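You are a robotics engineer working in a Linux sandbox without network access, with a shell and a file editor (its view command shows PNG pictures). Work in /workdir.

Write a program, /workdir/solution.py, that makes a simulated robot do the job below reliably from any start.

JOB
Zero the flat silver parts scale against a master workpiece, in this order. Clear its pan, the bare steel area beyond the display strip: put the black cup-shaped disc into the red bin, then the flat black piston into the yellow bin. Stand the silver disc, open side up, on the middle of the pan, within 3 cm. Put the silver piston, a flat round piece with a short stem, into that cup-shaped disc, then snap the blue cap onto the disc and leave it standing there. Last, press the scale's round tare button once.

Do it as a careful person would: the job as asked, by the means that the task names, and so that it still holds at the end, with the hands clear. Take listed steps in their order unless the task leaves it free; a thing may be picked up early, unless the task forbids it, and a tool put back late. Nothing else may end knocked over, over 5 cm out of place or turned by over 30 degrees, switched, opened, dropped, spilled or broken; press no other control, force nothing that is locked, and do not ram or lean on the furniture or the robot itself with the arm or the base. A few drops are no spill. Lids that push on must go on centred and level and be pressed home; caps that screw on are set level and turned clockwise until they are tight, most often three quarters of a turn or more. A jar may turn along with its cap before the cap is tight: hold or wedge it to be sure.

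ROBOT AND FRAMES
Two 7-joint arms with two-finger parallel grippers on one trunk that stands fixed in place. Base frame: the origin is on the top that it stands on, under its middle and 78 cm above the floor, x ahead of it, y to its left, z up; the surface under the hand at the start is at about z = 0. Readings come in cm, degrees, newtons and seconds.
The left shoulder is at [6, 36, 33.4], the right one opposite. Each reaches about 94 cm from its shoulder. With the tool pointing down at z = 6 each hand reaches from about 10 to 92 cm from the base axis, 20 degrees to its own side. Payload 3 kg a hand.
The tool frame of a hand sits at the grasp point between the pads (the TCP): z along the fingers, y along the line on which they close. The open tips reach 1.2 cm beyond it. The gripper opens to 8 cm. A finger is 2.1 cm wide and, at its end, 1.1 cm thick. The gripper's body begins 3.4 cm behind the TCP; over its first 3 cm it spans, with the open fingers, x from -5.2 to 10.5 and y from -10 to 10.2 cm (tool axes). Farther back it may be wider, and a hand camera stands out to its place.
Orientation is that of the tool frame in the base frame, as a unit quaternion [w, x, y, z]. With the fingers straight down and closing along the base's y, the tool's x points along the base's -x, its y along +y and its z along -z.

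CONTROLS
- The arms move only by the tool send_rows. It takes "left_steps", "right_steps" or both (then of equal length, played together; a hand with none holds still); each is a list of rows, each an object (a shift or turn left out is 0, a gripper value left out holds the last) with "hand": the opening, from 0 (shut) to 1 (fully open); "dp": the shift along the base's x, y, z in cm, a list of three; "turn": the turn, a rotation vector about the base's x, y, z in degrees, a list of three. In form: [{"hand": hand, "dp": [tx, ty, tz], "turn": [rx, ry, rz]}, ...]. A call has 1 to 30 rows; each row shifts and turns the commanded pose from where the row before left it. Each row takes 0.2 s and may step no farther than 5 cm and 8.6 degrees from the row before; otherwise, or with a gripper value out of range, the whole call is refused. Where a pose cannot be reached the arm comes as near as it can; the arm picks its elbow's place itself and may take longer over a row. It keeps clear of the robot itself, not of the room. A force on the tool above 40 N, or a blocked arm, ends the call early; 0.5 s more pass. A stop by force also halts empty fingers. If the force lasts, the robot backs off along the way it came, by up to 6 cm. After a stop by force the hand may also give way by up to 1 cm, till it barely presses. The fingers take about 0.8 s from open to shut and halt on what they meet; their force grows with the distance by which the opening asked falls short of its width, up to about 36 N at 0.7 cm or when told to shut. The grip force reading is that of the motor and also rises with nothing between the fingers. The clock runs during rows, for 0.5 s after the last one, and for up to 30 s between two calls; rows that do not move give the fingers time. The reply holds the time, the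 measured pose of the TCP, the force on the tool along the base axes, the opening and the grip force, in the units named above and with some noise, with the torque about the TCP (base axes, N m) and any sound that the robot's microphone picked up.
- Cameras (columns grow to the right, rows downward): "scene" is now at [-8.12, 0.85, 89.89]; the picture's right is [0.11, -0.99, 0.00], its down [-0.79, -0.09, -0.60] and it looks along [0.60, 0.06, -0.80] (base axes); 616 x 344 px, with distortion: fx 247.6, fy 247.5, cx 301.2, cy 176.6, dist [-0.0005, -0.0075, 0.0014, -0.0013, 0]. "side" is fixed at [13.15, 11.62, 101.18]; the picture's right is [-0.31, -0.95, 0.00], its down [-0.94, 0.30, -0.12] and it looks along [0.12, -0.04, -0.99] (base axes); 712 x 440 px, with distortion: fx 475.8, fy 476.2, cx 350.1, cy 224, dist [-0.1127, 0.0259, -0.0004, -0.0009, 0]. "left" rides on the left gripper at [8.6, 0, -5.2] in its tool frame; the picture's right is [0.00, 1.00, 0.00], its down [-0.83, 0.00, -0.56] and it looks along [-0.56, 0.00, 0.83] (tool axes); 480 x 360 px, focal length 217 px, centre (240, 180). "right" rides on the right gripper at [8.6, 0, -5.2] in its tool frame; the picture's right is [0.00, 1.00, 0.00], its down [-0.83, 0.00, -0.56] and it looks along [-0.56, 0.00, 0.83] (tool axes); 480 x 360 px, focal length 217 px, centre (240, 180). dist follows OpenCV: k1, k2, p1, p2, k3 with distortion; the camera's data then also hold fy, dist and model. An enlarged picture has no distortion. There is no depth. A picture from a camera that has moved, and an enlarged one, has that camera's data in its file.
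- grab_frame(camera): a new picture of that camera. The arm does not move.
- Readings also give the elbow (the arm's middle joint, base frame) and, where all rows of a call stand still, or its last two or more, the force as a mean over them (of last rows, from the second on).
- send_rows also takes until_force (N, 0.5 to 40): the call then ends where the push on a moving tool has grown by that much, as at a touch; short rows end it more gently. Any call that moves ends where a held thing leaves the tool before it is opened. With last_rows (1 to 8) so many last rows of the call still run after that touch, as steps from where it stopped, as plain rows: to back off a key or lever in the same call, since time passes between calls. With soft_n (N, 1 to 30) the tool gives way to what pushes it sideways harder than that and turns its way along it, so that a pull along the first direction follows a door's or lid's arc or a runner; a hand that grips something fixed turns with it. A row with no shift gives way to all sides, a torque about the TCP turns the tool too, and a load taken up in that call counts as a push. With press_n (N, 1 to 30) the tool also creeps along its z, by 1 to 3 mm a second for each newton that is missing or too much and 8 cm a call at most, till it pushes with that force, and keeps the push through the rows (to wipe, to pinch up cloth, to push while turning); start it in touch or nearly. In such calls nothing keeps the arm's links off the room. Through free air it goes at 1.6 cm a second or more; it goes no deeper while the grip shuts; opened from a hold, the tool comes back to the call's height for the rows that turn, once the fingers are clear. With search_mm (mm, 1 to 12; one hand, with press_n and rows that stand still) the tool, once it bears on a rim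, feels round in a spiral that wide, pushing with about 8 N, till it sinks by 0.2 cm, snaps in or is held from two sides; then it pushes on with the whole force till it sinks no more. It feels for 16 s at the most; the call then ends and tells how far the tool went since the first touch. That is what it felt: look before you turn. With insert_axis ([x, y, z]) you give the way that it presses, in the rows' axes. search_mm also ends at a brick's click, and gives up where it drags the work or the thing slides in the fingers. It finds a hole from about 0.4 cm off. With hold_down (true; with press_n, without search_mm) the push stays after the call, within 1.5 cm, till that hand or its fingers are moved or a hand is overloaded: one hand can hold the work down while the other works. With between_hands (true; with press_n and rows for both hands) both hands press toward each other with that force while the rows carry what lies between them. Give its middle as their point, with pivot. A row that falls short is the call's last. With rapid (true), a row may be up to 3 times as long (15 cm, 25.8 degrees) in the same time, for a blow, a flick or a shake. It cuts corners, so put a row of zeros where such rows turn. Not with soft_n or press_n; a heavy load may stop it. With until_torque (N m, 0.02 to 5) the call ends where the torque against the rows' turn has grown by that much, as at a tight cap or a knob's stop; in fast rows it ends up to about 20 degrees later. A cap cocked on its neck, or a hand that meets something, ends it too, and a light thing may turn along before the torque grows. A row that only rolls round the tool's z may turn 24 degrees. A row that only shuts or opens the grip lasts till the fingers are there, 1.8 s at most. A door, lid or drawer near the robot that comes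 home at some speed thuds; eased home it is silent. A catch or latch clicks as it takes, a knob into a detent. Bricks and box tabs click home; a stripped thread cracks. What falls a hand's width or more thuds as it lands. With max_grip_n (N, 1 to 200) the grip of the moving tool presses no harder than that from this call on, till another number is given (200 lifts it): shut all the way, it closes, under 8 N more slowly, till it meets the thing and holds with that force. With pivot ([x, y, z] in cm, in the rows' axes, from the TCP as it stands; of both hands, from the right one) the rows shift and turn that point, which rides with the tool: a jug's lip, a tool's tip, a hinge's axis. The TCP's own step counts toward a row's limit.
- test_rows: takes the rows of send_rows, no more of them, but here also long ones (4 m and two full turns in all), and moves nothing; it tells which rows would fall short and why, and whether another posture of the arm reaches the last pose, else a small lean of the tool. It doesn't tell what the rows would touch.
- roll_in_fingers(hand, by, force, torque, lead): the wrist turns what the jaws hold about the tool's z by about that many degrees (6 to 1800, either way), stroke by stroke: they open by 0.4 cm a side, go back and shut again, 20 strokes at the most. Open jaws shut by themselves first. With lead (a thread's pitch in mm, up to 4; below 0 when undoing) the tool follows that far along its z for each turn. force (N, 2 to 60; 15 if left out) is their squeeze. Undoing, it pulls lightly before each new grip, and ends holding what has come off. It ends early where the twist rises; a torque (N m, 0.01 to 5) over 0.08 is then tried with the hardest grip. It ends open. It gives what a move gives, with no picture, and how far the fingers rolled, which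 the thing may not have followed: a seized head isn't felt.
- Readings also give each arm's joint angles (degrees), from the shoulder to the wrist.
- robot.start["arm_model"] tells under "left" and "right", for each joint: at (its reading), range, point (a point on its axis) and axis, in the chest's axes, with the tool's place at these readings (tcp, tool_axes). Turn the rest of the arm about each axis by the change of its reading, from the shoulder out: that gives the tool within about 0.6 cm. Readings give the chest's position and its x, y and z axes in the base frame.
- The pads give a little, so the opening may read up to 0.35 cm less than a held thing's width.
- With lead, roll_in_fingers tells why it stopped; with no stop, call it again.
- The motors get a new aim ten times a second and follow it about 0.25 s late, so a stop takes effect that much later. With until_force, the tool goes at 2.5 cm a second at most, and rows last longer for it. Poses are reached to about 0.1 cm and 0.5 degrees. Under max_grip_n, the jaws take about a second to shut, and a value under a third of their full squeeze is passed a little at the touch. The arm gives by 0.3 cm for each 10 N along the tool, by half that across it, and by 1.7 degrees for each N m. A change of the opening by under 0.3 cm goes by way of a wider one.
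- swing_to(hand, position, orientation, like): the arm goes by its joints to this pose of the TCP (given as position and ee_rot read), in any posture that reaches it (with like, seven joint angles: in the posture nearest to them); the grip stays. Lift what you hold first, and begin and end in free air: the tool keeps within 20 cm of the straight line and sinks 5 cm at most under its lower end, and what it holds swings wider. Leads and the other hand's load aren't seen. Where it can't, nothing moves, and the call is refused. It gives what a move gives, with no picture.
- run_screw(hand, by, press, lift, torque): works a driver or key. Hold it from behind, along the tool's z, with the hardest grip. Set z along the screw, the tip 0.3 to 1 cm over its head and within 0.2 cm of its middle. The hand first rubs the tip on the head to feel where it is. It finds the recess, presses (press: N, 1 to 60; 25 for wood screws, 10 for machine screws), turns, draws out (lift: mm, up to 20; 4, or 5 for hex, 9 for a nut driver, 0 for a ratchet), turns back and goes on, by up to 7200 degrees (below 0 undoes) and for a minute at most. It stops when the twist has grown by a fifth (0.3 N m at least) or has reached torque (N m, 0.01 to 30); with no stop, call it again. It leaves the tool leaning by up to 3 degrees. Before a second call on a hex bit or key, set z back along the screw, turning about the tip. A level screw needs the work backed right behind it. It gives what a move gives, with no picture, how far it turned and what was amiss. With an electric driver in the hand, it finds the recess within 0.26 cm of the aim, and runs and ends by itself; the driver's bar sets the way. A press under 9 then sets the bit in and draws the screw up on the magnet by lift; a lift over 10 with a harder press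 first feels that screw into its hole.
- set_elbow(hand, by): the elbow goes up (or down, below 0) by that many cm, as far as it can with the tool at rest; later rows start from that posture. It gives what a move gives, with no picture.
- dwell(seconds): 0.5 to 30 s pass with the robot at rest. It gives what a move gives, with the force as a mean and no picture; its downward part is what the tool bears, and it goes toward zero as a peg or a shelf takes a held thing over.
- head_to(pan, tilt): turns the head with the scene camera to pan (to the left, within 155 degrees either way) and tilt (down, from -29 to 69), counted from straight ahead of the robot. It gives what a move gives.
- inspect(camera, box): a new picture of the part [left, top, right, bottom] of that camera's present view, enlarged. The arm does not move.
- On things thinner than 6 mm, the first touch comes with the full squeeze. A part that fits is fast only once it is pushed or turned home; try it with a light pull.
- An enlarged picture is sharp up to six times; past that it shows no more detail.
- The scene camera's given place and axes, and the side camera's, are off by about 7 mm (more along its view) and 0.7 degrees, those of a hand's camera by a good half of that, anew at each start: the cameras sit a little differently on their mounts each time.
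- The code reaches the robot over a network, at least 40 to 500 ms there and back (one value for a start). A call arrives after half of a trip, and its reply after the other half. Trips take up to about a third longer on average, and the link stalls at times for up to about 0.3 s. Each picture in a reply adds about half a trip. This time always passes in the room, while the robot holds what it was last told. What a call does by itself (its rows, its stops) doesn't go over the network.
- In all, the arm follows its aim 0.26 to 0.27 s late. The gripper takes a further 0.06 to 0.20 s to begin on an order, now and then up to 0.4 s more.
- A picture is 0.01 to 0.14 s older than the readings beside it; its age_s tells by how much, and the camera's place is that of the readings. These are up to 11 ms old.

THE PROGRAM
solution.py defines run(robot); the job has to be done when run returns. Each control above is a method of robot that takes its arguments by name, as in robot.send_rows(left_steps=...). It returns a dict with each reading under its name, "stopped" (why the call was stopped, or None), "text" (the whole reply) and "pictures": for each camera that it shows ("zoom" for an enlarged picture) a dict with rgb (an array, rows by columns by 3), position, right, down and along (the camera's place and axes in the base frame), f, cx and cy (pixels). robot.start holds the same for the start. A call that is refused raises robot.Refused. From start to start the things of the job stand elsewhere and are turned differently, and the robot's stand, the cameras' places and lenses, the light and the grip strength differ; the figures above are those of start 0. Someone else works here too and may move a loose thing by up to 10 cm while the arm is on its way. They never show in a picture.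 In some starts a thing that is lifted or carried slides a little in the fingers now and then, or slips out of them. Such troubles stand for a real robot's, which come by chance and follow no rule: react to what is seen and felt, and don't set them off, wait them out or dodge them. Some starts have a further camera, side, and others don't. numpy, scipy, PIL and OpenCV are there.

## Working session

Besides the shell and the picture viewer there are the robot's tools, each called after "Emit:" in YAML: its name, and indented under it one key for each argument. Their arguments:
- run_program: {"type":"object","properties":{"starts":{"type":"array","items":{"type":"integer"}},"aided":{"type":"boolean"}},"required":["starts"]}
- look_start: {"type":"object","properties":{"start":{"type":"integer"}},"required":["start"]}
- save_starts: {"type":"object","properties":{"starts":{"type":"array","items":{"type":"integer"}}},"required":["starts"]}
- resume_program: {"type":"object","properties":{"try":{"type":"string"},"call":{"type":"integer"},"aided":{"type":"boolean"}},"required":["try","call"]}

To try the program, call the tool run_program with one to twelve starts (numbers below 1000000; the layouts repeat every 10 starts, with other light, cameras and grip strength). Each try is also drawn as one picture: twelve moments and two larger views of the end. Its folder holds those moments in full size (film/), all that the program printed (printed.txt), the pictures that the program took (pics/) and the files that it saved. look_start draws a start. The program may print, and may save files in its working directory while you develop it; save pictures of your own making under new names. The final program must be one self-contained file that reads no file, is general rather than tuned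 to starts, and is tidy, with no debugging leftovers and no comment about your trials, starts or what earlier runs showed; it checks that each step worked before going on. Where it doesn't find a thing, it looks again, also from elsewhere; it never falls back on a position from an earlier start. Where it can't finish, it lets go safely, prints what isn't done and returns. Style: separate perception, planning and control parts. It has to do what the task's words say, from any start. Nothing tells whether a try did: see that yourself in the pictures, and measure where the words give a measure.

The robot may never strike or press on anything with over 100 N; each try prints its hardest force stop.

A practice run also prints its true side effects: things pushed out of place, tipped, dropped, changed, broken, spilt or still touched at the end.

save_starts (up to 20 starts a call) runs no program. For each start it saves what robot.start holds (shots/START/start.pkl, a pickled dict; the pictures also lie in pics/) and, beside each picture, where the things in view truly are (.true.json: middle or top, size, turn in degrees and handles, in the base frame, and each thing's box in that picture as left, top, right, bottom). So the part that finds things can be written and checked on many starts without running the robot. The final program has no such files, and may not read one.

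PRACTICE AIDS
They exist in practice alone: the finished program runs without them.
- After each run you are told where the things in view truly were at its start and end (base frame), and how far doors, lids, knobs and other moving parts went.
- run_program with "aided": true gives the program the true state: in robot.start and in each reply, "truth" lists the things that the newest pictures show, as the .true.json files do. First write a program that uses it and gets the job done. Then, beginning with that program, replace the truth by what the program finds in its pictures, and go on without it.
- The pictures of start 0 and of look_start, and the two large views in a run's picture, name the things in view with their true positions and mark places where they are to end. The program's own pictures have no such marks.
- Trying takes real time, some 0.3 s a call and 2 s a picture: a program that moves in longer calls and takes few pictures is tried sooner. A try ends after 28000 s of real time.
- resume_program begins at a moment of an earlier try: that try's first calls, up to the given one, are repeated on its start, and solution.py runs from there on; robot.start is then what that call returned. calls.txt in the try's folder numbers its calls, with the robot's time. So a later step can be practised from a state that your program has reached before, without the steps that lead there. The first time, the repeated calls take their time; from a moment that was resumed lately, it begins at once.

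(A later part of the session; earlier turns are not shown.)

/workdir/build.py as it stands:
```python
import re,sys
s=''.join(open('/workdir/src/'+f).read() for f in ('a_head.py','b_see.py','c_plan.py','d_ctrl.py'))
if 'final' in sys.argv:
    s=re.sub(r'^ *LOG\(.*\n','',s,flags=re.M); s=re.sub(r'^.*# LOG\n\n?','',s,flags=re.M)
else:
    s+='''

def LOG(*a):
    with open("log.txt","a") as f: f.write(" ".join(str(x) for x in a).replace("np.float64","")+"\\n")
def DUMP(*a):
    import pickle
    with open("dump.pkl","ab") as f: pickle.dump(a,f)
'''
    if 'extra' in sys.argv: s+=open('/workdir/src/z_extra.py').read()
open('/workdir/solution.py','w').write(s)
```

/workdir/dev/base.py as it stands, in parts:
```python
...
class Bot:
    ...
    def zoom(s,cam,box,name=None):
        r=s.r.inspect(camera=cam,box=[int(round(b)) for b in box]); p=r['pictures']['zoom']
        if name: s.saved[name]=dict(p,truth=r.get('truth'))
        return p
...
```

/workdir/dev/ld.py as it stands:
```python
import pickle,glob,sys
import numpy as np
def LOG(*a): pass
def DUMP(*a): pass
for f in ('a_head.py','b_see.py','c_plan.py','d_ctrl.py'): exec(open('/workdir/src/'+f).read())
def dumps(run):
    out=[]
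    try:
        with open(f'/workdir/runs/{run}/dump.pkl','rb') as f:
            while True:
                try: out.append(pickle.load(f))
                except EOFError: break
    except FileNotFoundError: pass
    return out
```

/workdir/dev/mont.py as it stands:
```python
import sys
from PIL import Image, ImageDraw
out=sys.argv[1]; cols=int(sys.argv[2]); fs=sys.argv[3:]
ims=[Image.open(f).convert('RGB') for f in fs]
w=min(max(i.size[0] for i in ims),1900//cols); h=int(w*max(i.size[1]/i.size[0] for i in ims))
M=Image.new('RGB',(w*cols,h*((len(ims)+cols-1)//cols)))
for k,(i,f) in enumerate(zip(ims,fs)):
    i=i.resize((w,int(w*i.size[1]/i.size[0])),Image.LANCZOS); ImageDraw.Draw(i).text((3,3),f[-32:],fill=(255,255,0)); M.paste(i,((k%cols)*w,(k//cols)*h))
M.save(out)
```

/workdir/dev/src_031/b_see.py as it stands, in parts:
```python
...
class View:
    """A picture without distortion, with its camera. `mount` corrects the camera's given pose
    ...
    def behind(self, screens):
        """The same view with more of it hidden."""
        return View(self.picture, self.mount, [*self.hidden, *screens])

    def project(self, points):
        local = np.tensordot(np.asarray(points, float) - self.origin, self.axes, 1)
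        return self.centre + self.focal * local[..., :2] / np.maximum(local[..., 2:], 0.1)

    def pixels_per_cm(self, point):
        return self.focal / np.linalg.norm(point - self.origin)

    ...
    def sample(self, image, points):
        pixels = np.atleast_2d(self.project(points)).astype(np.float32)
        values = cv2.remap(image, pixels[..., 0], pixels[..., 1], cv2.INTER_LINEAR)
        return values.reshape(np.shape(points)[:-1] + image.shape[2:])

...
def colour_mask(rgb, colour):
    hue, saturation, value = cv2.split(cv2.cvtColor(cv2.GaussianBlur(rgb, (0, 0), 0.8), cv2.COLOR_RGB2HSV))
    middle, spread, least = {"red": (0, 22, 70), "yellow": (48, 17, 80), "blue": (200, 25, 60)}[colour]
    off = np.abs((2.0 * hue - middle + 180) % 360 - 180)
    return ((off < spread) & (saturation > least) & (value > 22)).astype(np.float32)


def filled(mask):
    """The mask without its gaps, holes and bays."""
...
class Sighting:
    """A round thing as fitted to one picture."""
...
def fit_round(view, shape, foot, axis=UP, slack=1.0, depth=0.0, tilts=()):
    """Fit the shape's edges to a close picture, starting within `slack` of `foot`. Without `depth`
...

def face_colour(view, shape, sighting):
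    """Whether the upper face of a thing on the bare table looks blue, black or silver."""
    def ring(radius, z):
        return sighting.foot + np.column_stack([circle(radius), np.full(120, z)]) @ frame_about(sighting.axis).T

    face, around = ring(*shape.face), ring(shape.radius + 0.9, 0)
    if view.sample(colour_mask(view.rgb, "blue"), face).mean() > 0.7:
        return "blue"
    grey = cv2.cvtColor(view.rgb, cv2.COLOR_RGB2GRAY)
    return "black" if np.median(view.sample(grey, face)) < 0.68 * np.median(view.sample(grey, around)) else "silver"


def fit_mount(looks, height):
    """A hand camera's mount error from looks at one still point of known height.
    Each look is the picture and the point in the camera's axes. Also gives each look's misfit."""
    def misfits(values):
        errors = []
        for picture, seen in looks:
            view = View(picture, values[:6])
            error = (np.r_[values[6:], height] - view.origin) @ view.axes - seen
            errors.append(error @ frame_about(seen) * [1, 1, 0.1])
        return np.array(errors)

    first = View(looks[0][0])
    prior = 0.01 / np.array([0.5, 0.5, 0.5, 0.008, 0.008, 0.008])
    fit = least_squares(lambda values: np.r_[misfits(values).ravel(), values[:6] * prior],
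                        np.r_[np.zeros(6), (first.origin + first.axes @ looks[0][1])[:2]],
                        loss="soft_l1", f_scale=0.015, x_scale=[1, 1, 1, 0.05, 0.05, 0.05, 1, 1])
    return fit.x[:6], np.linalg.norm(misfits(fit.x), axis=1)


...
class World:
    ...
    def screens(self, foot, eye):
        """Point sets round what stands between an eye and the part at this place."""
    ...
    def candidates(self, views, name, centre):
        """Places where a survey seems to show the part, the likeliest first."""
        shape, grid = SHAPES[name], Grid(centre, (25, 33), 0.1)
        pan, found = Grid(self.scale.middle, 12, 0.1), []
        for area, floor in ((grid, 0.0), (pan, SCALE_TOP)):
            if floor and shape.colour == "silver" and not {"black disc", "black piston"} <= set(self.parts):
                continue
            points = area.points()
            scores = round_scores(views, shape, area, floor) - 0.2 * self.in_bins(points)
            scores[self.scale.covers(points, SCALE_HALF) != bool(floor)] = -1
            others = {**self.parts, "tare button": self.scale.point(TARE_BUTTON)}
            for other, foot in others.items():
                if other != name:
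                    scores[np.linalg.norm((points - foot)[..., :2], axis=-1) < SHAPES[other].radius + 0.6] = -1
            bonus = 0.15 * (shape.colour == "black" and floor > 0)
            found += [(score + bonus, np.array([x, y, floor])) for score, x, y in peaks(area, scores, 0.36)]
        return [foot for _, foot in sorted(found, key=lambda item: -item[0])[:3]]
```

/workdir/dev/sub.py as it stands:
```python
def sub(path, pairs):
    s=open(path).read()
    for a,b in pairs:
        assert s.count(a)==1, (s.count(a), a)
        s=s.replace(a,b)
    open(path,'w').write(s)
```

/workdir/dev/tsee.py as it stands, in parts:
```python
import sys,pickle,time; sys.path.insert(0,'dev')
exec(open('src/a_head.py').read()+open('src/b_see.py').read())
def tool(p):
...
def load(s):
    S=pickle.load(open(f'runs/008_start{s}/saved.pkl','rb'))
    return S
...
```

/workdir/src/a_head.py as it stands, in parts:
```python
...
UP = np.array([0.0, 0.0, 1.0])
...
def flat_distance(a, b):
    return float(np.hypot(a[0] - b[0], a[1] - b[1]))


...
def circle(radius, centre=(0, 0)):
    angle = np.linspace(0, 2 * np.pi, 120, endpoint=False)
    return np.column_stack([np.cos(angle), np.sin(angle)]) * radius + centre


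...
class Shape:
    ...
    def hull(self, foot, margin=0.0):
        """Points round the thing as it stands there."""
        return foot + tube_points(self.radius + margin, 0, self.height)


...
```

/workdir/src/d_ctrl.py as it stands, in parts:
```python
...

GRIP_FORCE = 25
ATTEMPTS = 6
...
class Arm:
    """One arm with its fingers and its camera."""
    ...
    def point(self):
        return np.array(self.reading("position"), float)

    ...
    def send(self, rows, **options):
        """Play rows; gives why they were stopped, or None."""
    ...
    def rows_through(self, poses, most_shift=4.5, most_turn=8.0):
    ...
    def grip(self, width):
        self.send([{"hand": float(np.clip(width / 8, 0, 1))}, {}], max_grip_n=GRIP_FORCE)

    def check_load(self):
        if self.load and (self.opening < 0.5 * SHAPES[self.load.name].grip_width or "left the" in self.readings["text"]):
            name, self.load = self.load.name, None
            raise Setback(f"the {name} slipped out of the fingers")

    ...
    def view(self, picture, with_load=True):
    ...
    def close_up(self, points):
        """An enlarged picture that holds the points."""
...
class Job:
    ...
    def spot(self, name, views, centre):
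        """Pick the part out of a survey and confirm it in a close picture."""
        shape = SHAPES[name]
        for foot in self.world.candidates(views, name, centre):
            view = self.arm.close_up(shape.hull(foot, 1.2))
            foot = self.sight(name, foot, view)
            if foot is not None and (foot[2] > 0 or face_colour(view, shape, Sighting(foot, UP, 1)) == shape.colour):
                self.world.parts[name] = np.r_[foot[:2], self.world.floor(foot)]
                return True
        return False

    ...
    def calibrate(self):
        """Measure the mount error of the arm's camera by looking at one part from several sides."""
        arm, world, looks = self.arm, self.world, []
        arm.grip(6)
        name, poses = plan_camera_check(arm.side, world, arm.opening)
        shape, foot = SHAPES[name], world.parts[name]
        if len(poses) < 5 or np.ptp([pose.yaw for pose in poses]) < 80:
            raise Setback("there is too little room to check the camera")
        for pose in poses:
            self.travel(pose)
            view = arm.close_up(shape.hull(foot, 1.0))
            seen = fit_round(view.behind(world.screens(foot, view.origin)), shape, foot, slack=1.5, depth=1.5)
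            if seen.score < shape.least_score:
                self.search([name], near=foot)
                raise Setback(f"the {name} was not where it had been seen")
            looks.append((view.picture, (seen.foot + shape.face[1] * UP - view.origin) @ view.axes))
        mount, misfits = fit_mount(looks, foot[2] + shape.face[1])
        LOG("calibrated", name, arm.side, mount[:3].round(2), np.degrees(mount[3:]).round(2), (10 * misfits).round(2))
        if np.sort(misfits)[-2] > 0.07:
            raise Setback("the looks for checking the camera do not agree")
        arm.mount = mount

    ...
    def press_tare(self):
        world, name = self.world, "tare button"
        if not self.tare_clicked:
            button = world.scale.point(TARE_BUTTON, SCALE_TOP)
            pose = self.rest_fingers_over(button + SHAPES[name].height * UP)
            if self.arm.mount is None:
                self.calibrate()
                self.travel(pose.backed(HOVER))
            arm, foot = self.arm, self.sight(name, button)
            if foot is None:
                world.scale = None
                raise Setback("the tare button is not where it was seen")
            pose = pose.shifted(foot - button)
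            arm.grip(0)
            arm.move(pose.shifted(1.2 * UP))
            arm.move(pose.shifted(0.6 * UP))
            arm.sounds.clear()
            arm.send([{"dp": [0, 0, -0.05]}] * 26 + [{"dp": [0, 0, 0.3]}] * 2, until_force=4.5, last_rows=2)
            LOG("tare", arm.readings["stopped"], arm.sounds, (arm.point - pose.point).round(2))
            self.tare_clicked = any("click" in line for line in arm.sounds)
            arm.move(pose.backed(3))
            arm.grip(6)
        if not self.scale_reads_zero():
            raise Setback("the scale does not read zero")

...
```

View /tmp/m.png

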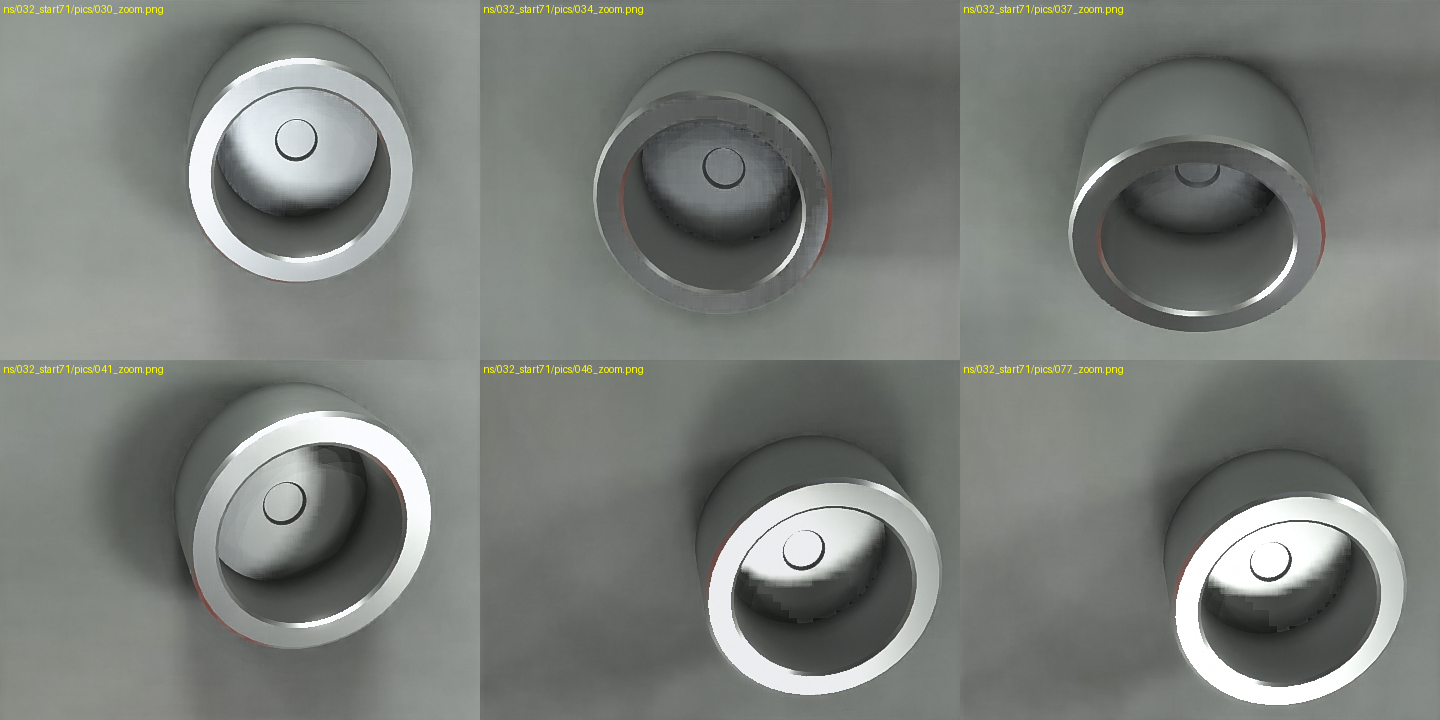

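```bash
cd /workdir; cat > /tmp/e2.py <<'EOF'
exec(open('/workdir/dev/sub.py').read())
s=open('src/b_see.py').read()
i=s.index('def face_colour'); j=s.index('def fit_mount')
s=s[:i]+'''def has_its_colour(view, shape, foot):
    """Whether the upper face of the thing there has the shape's colour. Against the shiny pan,
    black and silver cannot be told apart."""
    def ring(radius, z):
        return foot + np.column_stack([circle(radius), np.full(120, z)])

    face, around, brightness = ring(*shape.face), ring(shape.radius + 0.9, 0), view.rgb.max(-1)
    if np.median(view.sample(brightness, face)) < 0.68 * np.median(view.sample(brightness, around)):
        colour = "black"
    else:
        colour = "blue" if view.sample(colour_mask(view.rgb, "blue"), face).mean() > 0.7 else "silver"
    return colour == shape.colour or (foot[2] > 0 and shape.colour != "blue")


'''+s[j:]
open('src/b_see.py','w').write(s)
sub('src/b_see.py',[('if floor and shape.colour == "silver" and not','if floor and shape.colour != "black" and not')])
sub('src/d_ctrl.py',[
("(foot[2] > 0 or face_colour(view, shape, Sighting(foot, UP, 1)) == shape.colour)","has_its_colour(view, shape, foot)"),
("""            view = arm.close_up(shape.hull(foot, 1.0))
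            seen = fit_round(view.behind(world.screens(foot, view.origin)), shape, foot, slack=1.5, depth=1.5)""",
"""            view = arm.close_up(shape.hull(foot, 1.5))
            seen = fit_round(view.behind(world.screens(foot, view.origin)), shape, foot, slack=2.4, depth=1.8)"""),
("until_force=4.5, last_rows=2","until_force=2.5, last_rows=2"),
("""    return colour""","""    return colour""") if False else ("GRIP_FORCE = 25","GRIP_FORCE = 25"),
])
EOF
python /tmp/e2.py
cat > src/z_extra.py <<'EOF'

_follow = Arm.follow
_rng = np.random.default_rng()
_drops = {}
def follow(self, poses):
    if self.load and len(poses) > 6 and _drops.get(self.load.name, 0) < 1 and _rng.random() < 0.8:
        name = self.load.name; _drops[name] = 1
        rows = self.rows_through(poses); k = int(_rng.integers(2, len(rows)))
        rows = rows[:k] + [{**(rows[k]), "hand": min((self.opening + 0.9) / 8, 1)}] + rows[k + 1:k + 3] + [{}, {}]
        self.send(rows[:max(len(rows) - 8, 0)]); self.send(rows[max(len(rows) - 8, 0):]); self.grip(0)
        self.robot.dwell(seconds=1.0)
        t = self.robot.grab_frame(camera="scene")
        print("DROP", name, self.point.round(0), [(x["name"], np.round(x.get("centre"), 1).tolist(), x.get("size")) for x in t["truth"]["things"] if x["name"] == name.split()[1] and x["centre"][2] < 9] if isinstance(t["truth"], dict) else [(x["name"], x.get("centre"), x.get("foot_top_z")) for x in t["truth"] if x["name"] == name.split()[1] and x["centre"][2] < 9])
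        LOG("DROP", name, self.point.round(1))
        self.check_load()
    return _follow(self, poses)
Arm.follow = follow
EOF
python build.py extra; python - <<'EOF'
import json,glob
print(json.load(open(glob.glob('/workdir/shots/0/pics/*scene.true.json')[0]))['things'][0])
EOF
grep -rn "truth" dev/*.py | grep -v tplan | head -5
```

```text
{'name': 'disc', 'centre': [30.8, 6.7, 2.9], 'size': [4.0, 4.0, 2.1], 'yaw': -151.0, 'tilt': 0, 'foot_top_z': [1.8, 3.9], 'box': [291, 225, 301, 238]}
dev/base.py:33:        if name: s.saved[name]=dict(p,truth=r.get('truth'))
dev/base.py:37:        if name: s.saved[name]=dict(p,truth=r.get('truth'))
dev/base.py:63:def _truth(s,names=('disc','piston','cap')):
dev/base.py:65:    print('TRUTH',[(t['name'],t['centre'],t.get('tilt')) for t in r.get('truth',[]) if t['name'] in names])
dev/base.py:66:Bot.truth=_truth
```

```bash
cd /workdir; python - <<'EOF'
import re
s=open('src/z_extra.py').read()
i=s.index('        print("DROP"'); j=s.index('        LOG("DROP"')
s=s[:i]+'''        print("DROP", name, self.point.round(0), [(x.get("centre"), x.get("tilt")) for x in t["truth"] if x["name"] == name.split()[1] and x["centre"][2] < 9 and flat_distance(x["centre"], self.point) < 12])\n'''+s[j:]
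s=s.replace('t = self.robot.grab_frame(camera="scene")','t = self.robot.grab_frame(camera=self.side)')
open('src/z_extra.py','w').write(s)
EOF
cp src/z_extra.py dev/z_drop.py; python build.py extra
```

```text
(no output)
```

Emit:
run_program:
  starts: [10,11,12,13,15,17]
  aided: true

```text
start 10: the program ran to its end; ended at 580 s after 316 calls; force stops 0; side effects: none; picture: runs/037_start10/film.png
truly, at the start (base frame, cm): disc middle [30.8, 6.7, 2.9], turned -151.0 degrees; rejects bin middle [39.5, 31.0, 2.5], turned -84.0 degrees; piston middle [36.3, 13.3, 2.6], turned -117.0 degrees; pistons bin middle [49.5, -13.6, 2.5], turned 88.0 degrees; disc middle [25.3, 22.3, 1.3], turned 169.0 degrees; parts scale pan top [33.3, 10.2, 1.8], turned -90.0 degrees; piston middle [48.0, 10.4, 0.8], turned -123.0 degrees; parts scale tare button middle [25.3, 5.0, 1.9], slid to -0.0 (shut 0.0, open 0.2); pallet plate middle [59.5, 9.8, 13.0], turned 0.0 degrees; disc middle [56.4, 16.1, 16.1], turned 0.0 degrees; emergency stop middle [49.0, 44.9, 8.1], slid to 0.0 (shut 0.0, open 0.8); conveyor stop button middle [43.2, 44.9, 6.0], slid to -0.0 (shut 0.0, open 0.4); conveyor start button middle [43.2, 48.8, 6.0], slid to -0.0 (shut 0.0, open 0.4); cap middle [42.0, -1.8, 0.4], turned 0.0 degrees; belt speed dial middle [44.1, 53.5, 6.4], turned to 0.0 degrees (shut -45.0, open 45.0); destination switch middle [44.3, 60.3, 6.4], turned to -45.0 degrees (shut -45.0, open 45.0)
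truly, at the end (base frame, cm): disc middle [39.7, 30.8, 1.4], turned 175.0 degrees; rejects bin middle [39.5, 31.0, 2.5], turned -84.0 degrees; piston middle [49.5, -13.4, 1.1], turned -132.0 degrees; pistons bin middle [49.5, -13.6, 2.5], turned 88.0 degrees; disc middle [33.9, 10.7, 3.1], turned 170.0 degrees; parts scale pan top [33.3, 10.2, 1.8], turned -90.0 degrees; piston middle [33.8, 10.6, 3.1], turned -122.0 degrees; parts scale tare button middle [25.3, 5.0, 1.9], slid to -0.0 (shut 0.0, open 0.2); pallet gate middle [47.1, 70.0, 13.5], slid to 0.0 (shut 0.0, open 2.4); belt speed dial middle [44.1, 53.5, 6.4], turned to 0.0 degrees (shut -45.0, open 45.0); destination switch middle [44.3, 60.3, 6.4], turned to -45.0 degrees (shut -45.0, open 45.0); conveyor start button middle [43.2, 48.8, 6.0], slid to -0.0 (shut 0.0, open 0.4); main switch middle [49.6, 60.3, 6.4], turned to 90.0 degrees (shut 0.0, open 90.0); emergency stop middle [49.0, 44.9, 8.1], slid to 0.0 (shut 0.0, open 0.8); conveyor stop button middle [43.2, 44.9, 6.0], slid to -0.0 (shut 0.0, open 0.4); disc tray middle [26.5, 60.0, 0.8], turned 0.0 degrees
truly, parts that move: parts scale tare button slides from 0 (shut) to 2 (open) mm: -0 at the start, -0 to -0 on the way, -0 at the end; emergency stop slides from 0 (shut) to 8 (open) mm: 0 at the start, 0 to 0 on the way, 0 at the end; conveyor stop button slides from 0 (shut) to 4 (open) mm: -0 at the start, -0 to -0 on the way, -0 at the end; conveyor start button slides from 0 (shut) to 4 (open) mm: -0 at the start, -0 to -0 on the way, -0 at the end; belt speed dial turns from -45 (shut) to 45 (open) degrees: 0 at the start, 0 to 0 on the way, 0 at the end; destination switch turns from -45 (shut) to 45 (open) degrees: -45 at the start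, -45 to -45 on the way, -45 at the end; pallet gate slides from 0 (shut) to 24 (open) mm: 0 at the start, 0 to 0 on the way, 0 at the end; main switch turns from 0 (shut) to 90 (open) degrees: 90 at the start, 90 to 90 on the way, 90 at the end
DROP black disc [33. 12.  7.] [([30.5, 10.2, 2.9], 0)]
Setback: the black disc slipped out of the fingers.
DROP black piston [ 37. -13.   9.] [([36.2, -11.6, 0.8], 0)]
Setback: the black piston slipped out of the fingers.
DROP silver disc [33. 10.  6.] [([33.2, 10.2, 3.1], 0)]
Setback: the silver disc slipped out of the fingers.
DROP silver piston [39. 10. 10.] [([42.3, 10.3, 0.8], 0)]
Setback: the silver piston slipped out of the fingers.
DROP blue cap [39.  2.  9.] [([40.7, -0.1, 0.4], 0)]
Setback: the blue cap slipped out of the fingers.
Done.

start 11: the program ran to its end; ended at 1185 s after 851 calls; force stops 0; side effects: none; picture: runs/037_start11/film.png
truly, at the start (base frame, cm): disc middle [26.0, -6.3, 2.9], turned 133.0 degrees; rejects bin middle [30.3, 30.7, 2.5], turned 11.0 degrees; piston middle [30.8, 4.4, 2.6], turned 67.0 degrees; pistons bin middle [35.9, -24.0, 2.5], turned -4.0 degrees; disc middle [24.5, 16.5, 1.3], turned -167.0 degrees; parts scale pan top [28.3, -0.5, 1.8], turned -90.0 degrees; piston middle [39.4, 4.1, 0.8], turned -43.0 degrees; parts scale tare button middle [20.3, -5.7, 1.9], slid to -0.0 (shut 0.0, open 0.2); disc middle [51.4, 16.1, 16.1], turned 0.0 degrees; emergency stop middle [44.0, 44.9, 8.1], slid to 0.0 (shut 0.0, open 0.8); conveyor stop button middle [38.2, 44.9, 6.0], slid to -0.0 (shut 0.0, open 0.4); pallet plate middle [54.5, 9.8, 13.0], turned 0.0 degrees; conveyor start button middle [38.2, 48.8, 6.0], slid to -0.0 (shut 0.0, open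 0.4); belt speed dial middle [39.1, 53.5, 6.4], turned to 0.0 degrees (shut -45.0, open 45.0); main switch middle [44.6, 60.3, 6.4], turned to 90.0 degrees (shut 0.0, open 90.0); destination switch middle [39.3, 60.3, 6.4], turned to -45.0 degrees (shut -45.0, open 45.0)
truly, at the end (base frame, cm): disc middle [30.2, 30.5, 1.4], turned 155.0 degrees; rejects bin middle [30.3, 30.7, 2.5], turned 11.0 degrees; piston middle [33.2, -9.9, 0.8], turned 53.0 degrees; pistons bin middle [35.9, -24.0, 2.5], turned -4.0 degrees; disc middle [24.5, 16.5, 1.3], turned -167.0 degrees; parts scale pan top [28.3, -0.5, 1.8], turned -90.0 degrees; piston middle [39.4, 4.1, 0.8], turned -43.0 degrees; parts scale tare button middle [20.3, -5.7, 1.9], slid to -0.0 (shut 0.0, open 0.2); pallet gate middle [42.1, 70.0, 13.5], slid to 0.0 (shut 0.0, open 2.4); belt speed dial middle [39.1, 53.5, 6.4], turned to 0.0 degrees (shut -45.0, open 45.0); destination switch middle [39.3, 60.3, 6.4], turned to -45.0 degrees (shut -45.0, open 45.0); conveyor start button middle [38.2, 48.8, 6.0], slid to -0.0 (shut 0.0, open 0.4); main switch middle [44.6, 60.3, 6.4], turned to 90.0 degrees (shut 0.0, open 90.0); emergency stop middle [44.0, 44.9, 8.1], slid to 0.0 (shut 0.0, open 0.8); conveyor stop button middle [38.2, 44.9, 6.0], slid to -0.0 (shut 0.0, open 0.4); press lever middle [38.5, 95.5, 32.0], turned to -0.0 degrees (shut 0.0, open 90.0)
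truly, parts that move: parts scale tare button slides from 0 (shut) to 2 (open) mm: -0 at the start, -0 to -0 on the way, -0 at the end; emergency stop slides from 0 (shut) to 8 (open) mm: 0 at the start, 0 to 0 on the way, 0 at the end; conveyor stop button slides from 0 (shut) to 4 (open) mm: -0 at the start, -0 to -0 on the way, -0 at the end; conveyor start button slides from 0 (shut) to 4 (open) mm: -0 at the start, -0 to -0 on the way, -0 at the end; belt speed dial turns from -45 (shut) to 45 (open) degrees: 0 at the start, 0 to 0 on the way, 0 at the end; main switch turns from 0 (shut) to 90 (open) degrees: 90 at the start, 90 to 90 on the way, 90 at the end; destination switch turns from -45 (shut) to 45 (open) degrees: -45 at the start, -45 to -45 on the way, -45 at the end; pallet gate slides from 0 (shut) to 24 (open) mm: 0 at the start, 0 to 0 on the way, 0 at the end
DROP black disc [26. -5.  7.] [([26.4, -6.0, 2.9], 0)]
Setback: the black disc slipped out of the fingers.
DROP black piston [ 36. -13.   9.] [([33.2, -9.9, 0.8], 137)]
Setback: the black piston slipped out of the fingers.
Setback: cannot find the black piston.
Setback: cannot find the black piston.
Setback: cannot find the black piston.
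Setback: cannot find the black piston.
Setback: could not get at the black piston.
Not done: put the black piston into the yellow bin; stand the silver disc on the pan; put the silver piston into the disc; snap the blue cap on; press the tare button.

start 12: the program ran to its end; ended at 666 s after 521 calls; force stops 0; side effects: disc silver tipped; picture: runs/037_start12/film.png
truly, at the start (base frame, cm): disc middle [26.4, -9.1, 2.9], turned 82.0 degrees; rejects bin middle [28.5, 18.9, 2.5], turned -75.0 degrees; piston middle [24.3, -2.6, 2.6], turned -93.0 degrees; pistons bin middle [39.5, -29.2, 2.5], turned 172.0 degrees; disc middle [15.5, 9.5, 1.3], turned 166.0 degrees; parts scale pan top [23.3, -4.8, 1.8], turned -90.0 degrees; piston middle [35.5, -1.4, 0.8], turned -10.0 degrees; parts scale tare button middle [15.3, -10.0, 1.9], slid to -0.0 (shut 0.0, open 0.2); disc middle [46.4, 11.1, 16.1], turned 0.0 degrees; pallet plate middle [49.5, 4.8, 13.0], turned 0.0 degrees; emergency stop middle [39.0, 39.9, 8.1], slid to 0.0 (shut 0.0, open 0.8); conveyor stop button middle [33.2, 39.9, 6.0], slid to -0.0 (shut 0.0, open 0.4); cap middle [32.0, -16.8, 0.4], turned 0.0 degrees; conveyor start button middle [33.2, 43.8, 6.0], slid to -0.0 (shut 0.0, open 0.4)
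truly, at the end (base frame, cm): disc middle [28.8, 18.9, 1.4], turned -3.0 degrees; rejects bin middle [28.5, 19.0, 2.5], turned -75.0 degrees; piston middle [42.3, -27.2, 1.1], turned -104.0 degrees; pistons bin middle [39.5, -29.2, 2.5], turned 172.0 degrees; disc middle [20.9, 10.3, 1.3], turned -178.0 degrees; parts scale pan top [23.3, -4.8, 1.8], turned -90.0 degrees; piston middle [35.5, -1.4, 0.8], turned -10.0 degrees; parts scale tare button middle [15.3, -10.0, 1.9], slid to -0.0 (shut 0.0, open 0.2); pallet gate middle [37.1, 65.0, 13.5], slid to 0.0 (shut 0.0, open 2.4); destination switch middle [34.3, 55.3, 6.4], turned to -45.0 degrees (shut -45.0, open 45.0); main switch middle [39.6, 55.3, 6.4], turned to 90.0 degrees (shut 0.0, open 90.0); belt speed dial middle [34.1, 48.5, 6.4], turned to 0.0 degrees (shut -45.0, open 45.0); emergency stop middle [39.0, 39.9, 8.1], slid to 0.0 (shut 0.0, open 0.8); conveyor start button middle [33.2, 43.8, 6.0], slid to -0.0 (shut 0.0, open 0.4); conveyor stop button middle [33.2, 39.9, 6.0], slid to -0.0 (shut 0.0, open 0.4); measure button middle [23.6, 76.0, 2.7], slid to -0.0 (shut 0.0, open 0.4)
truly, parts that move: parts scale tare button slides from 0 (shut) to 2 (open) mm: -0 at the start, -0 to -0 on the way, -0 at the end; emergency stop slides from 0 (shut) to 8 (open) mm: 0 at the start, 0 to 0 on the way, 0 at the end; conveyor stop button slides from 0 (shut) to 4 (open) mm: -0 at the start, -0 to -0 on the way, -0 at the end; conveyor start button slides from 0 (shut) to 4 (open) mm: -0 at the start, -0 to -0 on the way, -0 at the end; pallet gate slides from 0 (shut) to 24 (open) mm: 0 at the start, 0 to 0 on the way, 0 at the end; destination switch turns from -45 (shut) to 45 (open) degrees: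 -45 at the start, -45 to -45 on the way, -45 at the end; main switch turns from 0 (shut) to 90 (open) degrees: 90 at the start, 90 to 90 on the way, 90 at the end; belt speed dial turns from -45 (shut) to 45 (open) degrees: 0 at the start, 0 to 0 on the way, 0 at the end
DROP black disc [29.  6. 10.] [([29.3, 6.2, 1.1], 0)]
Setback: the black disc slipped out of the fingers.
DROP black piston [ 42. -30.   9.] [([42.3, -27.2, 1.1], 0)]
Setback: the black piston slipped out of the fingers.
DROP silver disc [20.  1.  6.] [([20.9, 10.3, 1.3], 180)]
Setback: the silver disc slipped out of the fingers.
Setback: cannot find the silver disc.
Setback: cannot find the silver disc.
Setback: cannot find the silver disc.
Setback: cannot find the silver disc.
Setback: cannot find the silver disc.
Not done: stand the silver disc on the pan; put the silver piston into the disc; snap the blue cap on; press the tare button.

start 13: the program ran to its end; ended at 561 s after 492 calls; force stops 0; side effects: none; picture: runs/037_start13/film.png
truly, at the start (base frame, cm): disc middle [25.1, 2.6, 2.9], turned -81.0 degrees; rejects bin middle [26.4, 27.0, 2.5], turned -171.0 degrees; piston middle [23.5, 10.1, 2.6], turned 99.0 degrees; pistons bin middle [40.6, -28.5, 2.5], turned 78.0 degrees; disc middle [17.5, 17.0, 1.3], turned 0.0 degrees; parts scale pan top [20.8, 6.1, 1.8], turned -90.0 degrees; piston middle [36.9, 4.2, 0.8], turned -70.0 degrees; parts scale tare button middle [12.8, 0.9, 1.9], slid to -0.0 (shut 0.0, open 0.2); disc middle [46.4, 16.1, 16.1], turned 0.0 degrees; emergency stop middle [39.0, 44.9, 8.1], slid to 0.0 (shut 0.0, open 0.8); pallet plate middle [49.5, 9.8, 13.0], turned 0.0 degrees; conveyor stop button middle [33.2, 44.9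, 6.0], slid to -0.0 (shut 0.0, open 0.4); conveyor start button middle [33.2, 48.8, 6.0], slid to -0.0 (shut 0.0, open 0.4); belt speed dial middle [34.1, 53.5, 6.4], turned to 0.0 degrees (shut -45.0, open 45.0); main switch middle [39.6, 60.3, 6.4], turned to 90.0 degrees (shut 0.0, open 90.0); destination switch middle [34.3, 60.3, 6.4], turned to -45.0 degrees (shut -45.0, open 45.0)
truly, at the end (base frame, cm): disc middle [27.3, 15.3, 2.0], turned -47.0 degrees; rejects bin middle [26.4, 27.0, 2.5], turned -171.0 degrees; piston middle [23.5, 10.1, 2.6], turned 99.0 degrees; pistons bin middle [40.6, -28.5, 2.5], turned 78.0 degrees; disc middle [17.5, 17.0, 1.3], turned 0.0 degrees; parts scale pan top [20.8, 6.1, 1.8], turned -90.0 degrees; piston middle [36.9, 4.2, 0.8], turned -70.0 degrees; parts scale tare button middle [12.8, 0.9, 1.9], slid to -0.0 (shut 0.0, open 0.2); pallet gate middle [37.1, 70.0, 13.5], slid to 0.0 (shut 0.0, open 2.4); destination switch middle [34.3, 60.3, 6.4], turned to -45.0 degrees (shut -45.0, open 45.0); belt speed dial middle [34.1, 53.5, 6.4], turned to 0.0 degrees (shut -45.0, open 45.0); main switch middle [39.6, 60.3, 6.4], turned to 90.0 degrees (shut 0.0, open 90.0); emergency stop middle [39.0, 44.9, 8.1], slid to 0.0 (shut 0.0, open 0.8); conveyor start button middle [33.2, 48.8, 6.0], slid to -0.0 (shut 0.0, open 0.4); conveyor stop button middle [33.2, 44.9, 6.0], slid to -0.0 (shut 0.0, open 0.4); press lever middle [33.5, 95.5, 32.0], turned to -0.0 degrees (shut 0.0, open 90.0)
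truly, parts that move: parts scale tare button slides from 0 (shut) to 2 (open) mm: -0 at the start, -0 to -0 on the way, -0 at the end; emergency stop slides from 0 (shut) to 8 (open) mm: 0 at the start, 0 to 0 on the way, 0 at the end; conveyor stop button slides from 0 (shut) to 4 (open) mm: -0 at the start, -0 to -0 on the way, -0 at the end; conveyor start button slides from 0 (shut) to 4 (open) mm: -0 at the start, -0 to -0 on the way, -0 at the end; belt speed dial turns from -45 (shut) to 45 (open) degrees: 0 at the start, 0 to 0 on the way, 0 at the end; main switch turns from 0 (shut) to 90 (open) degrees: 90 at the start, 90 to 90 on the way, 90 at the end; destination switch turns from -45 (shut) to 45 (open) degrees: -45 at the start, -45 to -45 on the way, -45 at the end; pallet gate slides from 0 (shut) to 24 (open) mm: 0 at the start, 0 to 0 on the way, 0 at the end
DROP black disc [26. 17.  9.] [([27.3, 15.3, 2.0], 33), ([17.5, 17.0, 1.3], 0)]
Setback: the black disc slipped out of the fingers.
Setback: cannot find the black disc.
Setback: cannot find the black disc.
Setback: cannot find the black disc.
Setback: cannot find the black disc.
Setback: cannot find the black disc.
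Not done: put the black disc into the red bin; put the black piston into the yellow bin; stand the silver disc on the pan; put the silver piston into the disc; snap the blue cap on; press the tare button.

start 15: the program ran to its end; ended at 1213 s after 795 calls; force stops 0; side effects: none; picture: runs/037_start15/film.png
truly, at the start (base frame, cm): disc middle [31.8, -8.2, 2.9], turned 38.0 degrees; rejects bin middle [29.0, 24.2, 2.5], turned -152.0 degrees; piston middle [26.2, 0.4, 2.6], turned -75.0 degrees; pistons bin middle [37.3, -34.8, 2.5], turned -7.0 degrees; disc middle [13.9, 10.1, 1.3], turned 53.0 degrees; parts scale pan top [28.3, -2.8, 1.8], turned -90.0 degrees; piston middle [39.3, 8.5, 0.8], turned 19.0 degrees; parts scale tare button middle [20.3, -8.0, 1.9], slid to -0.0 (shut 0.0, open 0.2); disc middle [51.4, 11.1, 16.1], turned 0.0 degrees; pallet plate middle [54.5, 4.8, 13.0], turned 0.0 degrees; cap middle [37.0, -14.9, 0.4], turned 0.0 degrees; emergency stop middle [44.0, 39.9, 8.1], slid to 0.0 (shut 0.0, open 0.8); conveyor stop button middle [38.2, 39.9, 6.0], slid to -0.0 (shut 0.0, open 0.4); conveyor start button middle [38.2, 43.8, 6.0], slid to -0.0 (shut 0.0, open 0.4); parts scale middle [26.5, -2.8, 0.9], turned -90.0 degrees; belt speed dial middle [39.1, 48.5, 6.4], turned to 0.0 degrees (shut -45.0, open 45.0)
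truly, at the end (base frame, cm): disc middle [29.1, 24.2, 1.4], turned 120.0 degrees; rejects bin middle [29.0, 24.2, 2.5], turned -152.0 degrees; piston middle [37.3, -33.9, 1.1], turned -85.0 degrees; pistons bin middle [37.3, -34.8, 2.5], turned -7.0 degrees; disc middle [30.0, -3.2, 3.1], turned 50.0 degrees; parts scale pan top [28.3, -2.8, 1.8], turned -90.0 degrees; piston middle [30.2, -3.2, 3.2], turned 104.0 degrees; parts scale tare button middle [20.3, -8.0, 1.9], slid to -0.0 (shut 0.0, open 0.2); pallet gate middle [42.1, 65.0, 13.5], slid to 0.0 (shut 0.0, open 2.4); destination switch middle [39.3, 55.3, 6.4], turned to -45.0 degrees (shut -45.0, open 45.0); belt speed dial middle [39.1, 48.5, 6.4], turned to 0.0 degrees (shut -45.0, open 45.0); main switch middle [44.6, 55.3, 6.4], turned to 90.0 degrees (shut 0.0, open 90.0); conveyor start button middle [38.2, 43.8, 6.0], slid to -0.0 (shut 0.0, open 0.4); emergency stop middle [44.0, 39.9, 8.1], slid to 0.0 (shut 0.0, open 0.8); conveyor stop button middle [38.2, 39.9, 6.0], slid to -0.0 (shut 0.0, open 0.4); disc tray middle [21.5, 55.0, 0.8], turned 0.0 degrees
truly, parts that move: parts scale tare button slides from 0 (shut) to 2 (open) mm: -0 at the start, -0 to -0 on the way, -0 at the end; emergency stop slides from 0 (shut) to 8 (open) mm: 0 at the start, 0 to 0 on the way, 0 at the end; conveyor stop button slides from 0 (shut) to 4 (open) mm: -0 at the start, -0 to -0 on the way, -0 at the end; conveyor start button slides from 0 (shut) to 4 (open) mm: -0 at the start, -0 to -0 on the way, -0 at the end; belt speed dial turns from -45 (shut) to 45 (open) degrees: 0 at the start, 0 to 0 on the way, 0 at the end; pallet gate slides from 0 (shut) to 24 (open) mm: 0 at the start, 0 to 0 on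 the way, 0 at the end; destination switch turns from -45 (shut) to 45 (open) degrees: -45 at the start, -45 to -45 on the way, -45 at the end; main switch turns from 0 (shut) to 90 (open) degrees: 90 at the start, 90 to 90 on the way, 90 at the end
DROP black disc [29. -4.  9.] [([29.1, -8.4, 2.9], 0)]
Setback: the black disc slipped out of the fingers.
DROP black piston [ 37. -34.   9.] [([37.3, -33.9, 1.1], 0)]
Setback: the black piston slipped out of the fingers.
DROP silver disc [27. -1.  6.] [([23.9, 1.3, 3.1], 0)]
Setback: the silver disc slipped out of the fingers.
Setback: the silver disc was no longer under the fingers.
DROP silver piston [28. -3.  8.] [([28.9, -2.9, 3.6], 106)]
Setback: the silver piston slipped out of the fingers.
Setback: cannot find the silver piston.
Setback: cannot find the silver piston.
Setback: cannot find the silver piston.
Setback: the right arm fell short.
Setback: the right arm fell short.
Not done: put the silver piston into the disc; snap the blue cap on; press the tare button.

start 17: the program ran to its end; ended at 738 s after 498 calls; force stops 0; side effects: none; picture: runs/037_start17/film.png
truly, at the start (base frame, cm): disc middle [40.8, 1.3, 2.9], turned -11.0 degrees; rejects bin middle [38.3, 28.0, 2.5], turned 21.0 degrees; piston middle [37.0, 6.8, 2.6], turned -168.0 degrees; pistons bin middle [47.9, -24.4, 2.5], turned 166.0 degrees; disc middle [34.9, 14.4, 1.3], turned 76.0 degrees; parts scale pan top [36.7, 1.1, 1.8], turned -90.0 degrees; piston middle [47.3, 9.6, 0.8], turned 2.0 degrees; parts scale tare button middle [28.7, -4.1, 1.9], slid to -0.0 (shut 0.0, open 0.2); pallet plate middle [59.5, 4.8, 13.0], turned 0.0 degrees; disc middle [56.4, 11.1, 16.1], turned 0.0 degrees;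 emergency stop middle [49.0, 39.9, 8.1], slid to 0.0 (shut 0.0, open 0.8); conveyor stop button middle [43.2, 39.9, 6.0], slid to -0.0 (shut 0.0, open 0.4); conveyor start button middle [43.2, 43.8, 6.0], slid to -0.0 (shut 0.0, open 0.4); cap middle [45.4, -11.0, 0.4], turned 0.0 degrees; belt speed dial middle [44.1, 48.5, 6.4], turned to 0.0 degrees (shut -45.0, open 45.0); main switch middle [49.6, 55.3, 6.4], turned to 90.0 degrees (shut 0.0, open 90.0)
truly, at the end (base frame, cm): disc middle [45.0, 18.1, 1.1], turned -156.0 degrees; rejects bin middle [38.3, 28.0, 2.5], turned 21.0 degrees; piston middle [45.4, -24.2, 1.1], turned -172.0 degrees; pistons bin middle [47.9, -24.4, 2.5], turned 166.0 degrees; disc middle [36.9, 1.2, 3.1], turned 79.0 degrees; parts scale pan top [36.7, 1.1, 1.8], turned -90.0 degrees; piston middle [36.9, 1.2, 3.1], turned 3.0 degrees; parts scale tare button middle [28.7, -4.1, 1.9], slid to -0.0 (shut 0.0, open 0.2); pallet gate middle [47.1, 65.0, 13.5], slid to 0.0 (shut 0.0, open 2.4); press lever middle [43.5, 90.5, 32.0], turned to -0.0 degrees (shut 0.0, open 90.0); destination switch middle [44.3, 55.3, 6.4], turned to -45.0 degrees (shut -45.0, open 45.0); belt speed dial middle [44.1, 48.5, 6.4], turned to 0.0 degrees (shut -45.0, open 45.0); main switch middle [49.6, 55.3, 6.4], turned to 90.0 degrees (shut 0.0, open 90.0); conveyor start button middle [43.2, 43.8, 6.0], slid to -0.0 (shut 0.0, open 0.4); emergency stop middle [49.0, 39.9, 8.1], slid to 0.0 (shut 0.0, open 0.8); conveyor stop button middle [43.2, 39.9, 6.0], slid to -0.0 (shut 0.0, open 0.4)
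truly, parts that move: parts scale tare button slides from 0 (shut) to 2 (open) mm: -0 at the start, -0 to -0 on the way, -0 at the end; emergency stop slides from 0 (shut) to 8 (open) mm: 0 at the start, 0 to 0 on the way, 0 at the end; conveyor stop button slides from 0 (shut) to 4 (open) mm: -0 at the start, -0 to -0 on the way, -0 at the end; conveyor start button slides from 0 (shut) to 4 (open) mm: -0 at the start, -0 to -0 on the way, -0 at the end; belt speed dial turns from -45 (shut) to 45 (open) degrees: 0 at the start, 0 to 0 on the way, 0 at the end; main switch turns from 0 (shut) to 90 (open) degrees: 90 at the start, 90 to 90 on the way, 90 at the end; pallet gate slides from 0 (shut) to 24 (open) mm: 0 at the start, 0 to 0 on the way, 0 at the end; destination switch turns from -45 (shut) to 45 (open) degrees: -45 at the start, -45 to -45 on the way, -45 at the end
DROP black disc [38. 18.  9.] [([45.0, 18.1, 1.1], 180), ([34.9, 14.4, 1.3], 0)]
Setback: the black disc slipped out of the fingers.
Setback: cannot find the black disc.
Setback: cannot find the black disc.
Setback: cannot find the black disc.
DROP black piston [ 48. -24.   9.] [([45.4, -24.2, 1.1], 0)]
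Setback: the black piston slipped out of the fingers.
DROP silver piston [36.  1.  9.] [([37.9, 2.4, 5.1], 0)]
Setback: the silver piston slipped out of the fingers.
DROP blue cap [42. -6.  9.] [([44.5, -10.4, 0.4], 0)]
Setback: the blue cap slipped out of the fingers.
Done.
```

```bash
cd /workdir; grep -H "SETBACK.*slipped" runs/0{1,2}*/log.txt runs/03[0-2]*/log.txt | sed 's/runs.//; s/.log.txt:SETBACK the//; s/slipped out of the fingers//'; grep -c "" /dev/null; grep -h "dark area" runs/0*/log.txt | tr '\n' ' '; echo; grep -n -B3 "dark area" runs/037_start17/log.txt | grep -v "^[0-9]*-J" | cut -c1-150; ls runs/037_start17/pics/*.png | wc -l; grep -h "^load" runs/02[68]*/log.txt runs/032*/log.txt | awk '{print}' | python -c "
import sys,re
L=[l for l in sys.stdin]
z=[float(re.findall(r'-?\d+\.\d*',l)[2]) for l in L]
print(len(L),sum(abs(v)>0.25 for v in z),[round(v,1) for v in z if abs(v)>0.25])"
```

```text
017_start33 black piston  [32.56 -2.25  7.96] 146.7
017_start33 silver piston  [20.84  5.91  8.19] 398.6
022_start33 black piston  [ 39.59 -28.86   6.7 ] 134.9
022_start39 black disc  [32.36 23.56  3.61] 109.2
022_start39 silver disc  [29.16  7.56  6.2 ] 182.5
022_start52 silver disc  [18.15  5.14  6.38] 200.7
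026_start43 black piston  [ 36.15 -18.67   9.36] 137.1
028_start57 black disc  [38.51 28.02  7.56] 105.5
028_start59 silver disc  [28.89  0.03  6.29] 225.7
028_start59 silver disc  [28.53 -2.41  6.18] 256.2
028_start60 black piston  [ 40.86 -14.05   9.26] 154.2
032_start69 silver disc  [37.56  5.18  6.27] 336.6
032_start69 blue cap  [29.04 -8.15  9.31] 465.1
0
dark area black disc 13.480000000000002 dark area black piston 5.990000000000001 dark area black disc 13.240000000000002 dark area black piston 5.780000000000001 dark area black disc 14.580000000000004 dark area black disc 13.750000000000004 dark area black piston 6.580000000000001 dark area black disc 13.600000000000003 dark area black piston 5.990000000000001 dark area black disc 13.660000000000002 dark area black piston 6.250000000000001 dark area black disc 11.880000000000003 dark area black piston 5.3900000000000015 dark area black disc 11.580000000000002 dark area black piston 0.0 dark area black piston 5.330000000000001 dark area black disc 13.940000000000003 dark area black piston 5.840000000000001 dark area black disc 13.070000000000002 dark area black piston 7.250000000000002 dark area black disc 13.550000000000002 dark area black piston 5.760000000000002 dark area black disc 14.800000000000002 dark area black piston 5.980000000000001 dark area black disc 13.580000000000002 dark area black piston 5.780000000000001 dark area black disc 11.460000000000003 dark area black piston 5.470000000000001 dark area black disc 13.790000000000003 dark area black piston 5.700000000000001 dark area black disc 15.410000000000004 dark area black piston 6.960000000000002 dark area black disc 13.840000000000003 dark area black piston 6.330000000000001 dark area black disc 14.350000000000003 dark area black piston 5.560000000000001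 dark area black disc 13.590000000000003 dark area black piston 5.810000000000001 dark area black disc 13.250000000000002 dark area black piston 5.850000000000001 dark area black disc 13.160000000000002 dark area black piston 5.9700000000000015 dark area 0.0 dark area 16.130000000000003 dark area 0.16000000000000003 dark area 0.5400000000000001 dark area 0.0 dark area 0.0 dark area 0.0 dark area 0.0 dark area 0.0 dark area 0.0 dark area 0.0 dark area 0.0 dark area 6.120000000000001 dark area 1.0300000000000002 dark area 0.3600000000000001 dark area 0.30000000000000004 dark area 0.0 dark area 0.0 dark area 0.0 dark area 8.820000000000002 dark area 1.2700000000000002 dark area 1.2900000000000003 dark area 0.7200000000000002 dark area 2.2900000000000005 dark area 6.520000000000001 
42-follow red (38.2,28.0,21) 1.0 0.0
43-scale (9.5,-24.1,2) 0.0 (34.7,13.4,8) 0.07
44:dark area 1.2700000000000002
--
87-follow red (38.1,28.0,21) 1.0 0.0
88-scale (34.4,1.5,-3) 0.09 (32.8,4.0,-23) 0.08
89:dark area 1.2900000000000003
--
132-follow red (38.1,28.0,20) 1.0 0.0
133-scale (34.4,1.5,-3) 0.09 (42.2,8.0,4) 0.08
134:dark area 0.7200000000000002
--
177-follow red (38.1,28.0,21) 1.0 0.0
178-scale (34.4,1.5,-3) 0.09 (32.8,4.1,-24) 0.08
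179:dark area 2.2900000000000005
--
198-follow red (38.1,30.6,292) 0.79 0.0
199-follow yellow (47.8,-24.4,165) 1.0 0.0
200-scale (35.0,1.1,0) 0.22 (35.0,1.1,0) 0.22
201:dark area 6.520000000000001
289
122 3 [0.3, 0.3, -0.3]
```

```bash
cd /workdir; cat > /tmp/f.py <<'EOF'
exec(open('/workdir/dev/ld.py').read())
import json
from PIL import Image
def pic(path):
    j=json.load(open(path[:-4]+'.json')); j={k:(np.array(v) if isinstance(v,list) and k in('position','right','down','along') else v) for k,v in j.items()}
    j['rgb']=np.array(Image.open(path).convert('RGB')); return j
if __name__=='__main__':
  for f in sorted(glob.glob('/workdir/runs/037_start17/pics/*zoom.png')):
    p=pic(f)
    if colour_mask(p['rgb'],'red').mean()>0.12 and p['position'][2]<24: print(f.split('/')[-1],p['position'].round(0),round(p['f']))
EOF
cp /tmp/f.py dev/pic.py; python /tmp/f.py
```

```text
077_zoom.png [38. 19. 20.] 362
176_zoom.png [30. 28. 20.] 353
271_zoom.png [29. 28. 20.] 357
365_zoom.png [29. 28. 20.] 358
```

```bash
cd /workdir; cat > /tmp/g.py <<'EOF'
exec(open('/workdir/dev/pic.py').read().split("if __name__")[0])
import subprocess
P='/workdir/runs/037_start17/pics/'
p=pic(P+'365_zoom.png'); m=colour_mask(p['rgb'],'red'); o=(filled(m)-m)>0.5
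im=p['rgb'].copy(); im[o]=(0,255,0); Image.fromarray(im).save('/tmp/o.png')
def near(run,pt,kind):
    out=[]
    for f in sorted(glob.glob(f'/workdir/runs/{run}/pics/*{kind}.png'))[::-1]:
        p=pic(f); v=View(p); px=v.project(np.array(pt))
        if 60<px[0]<420 and 60<px[1]<300 and p['position'][2]<45: out.append((-v.pixels_per_cm(np.array(pt)),f))
    return out[:40]
fs=[P+'365_zoom.png','/tmp/o.png']
for run,pt in (('037_start11',(33.2,-9.9,.8)),('037_start12',(20.9,10.3,1.3)),('037_start13',(27.3,15.3,2.0)),('037_start15',(30.1,-3.2,3.5))):
    fs.append(sorted(near(run,pt,'zoom'))[0][1])
subprocess.run(['python','/workdir/dev/mont.py','/tmp/m.png','3']+fs)
EOF
python /tmp/g.py
```

```text
(no output)
```

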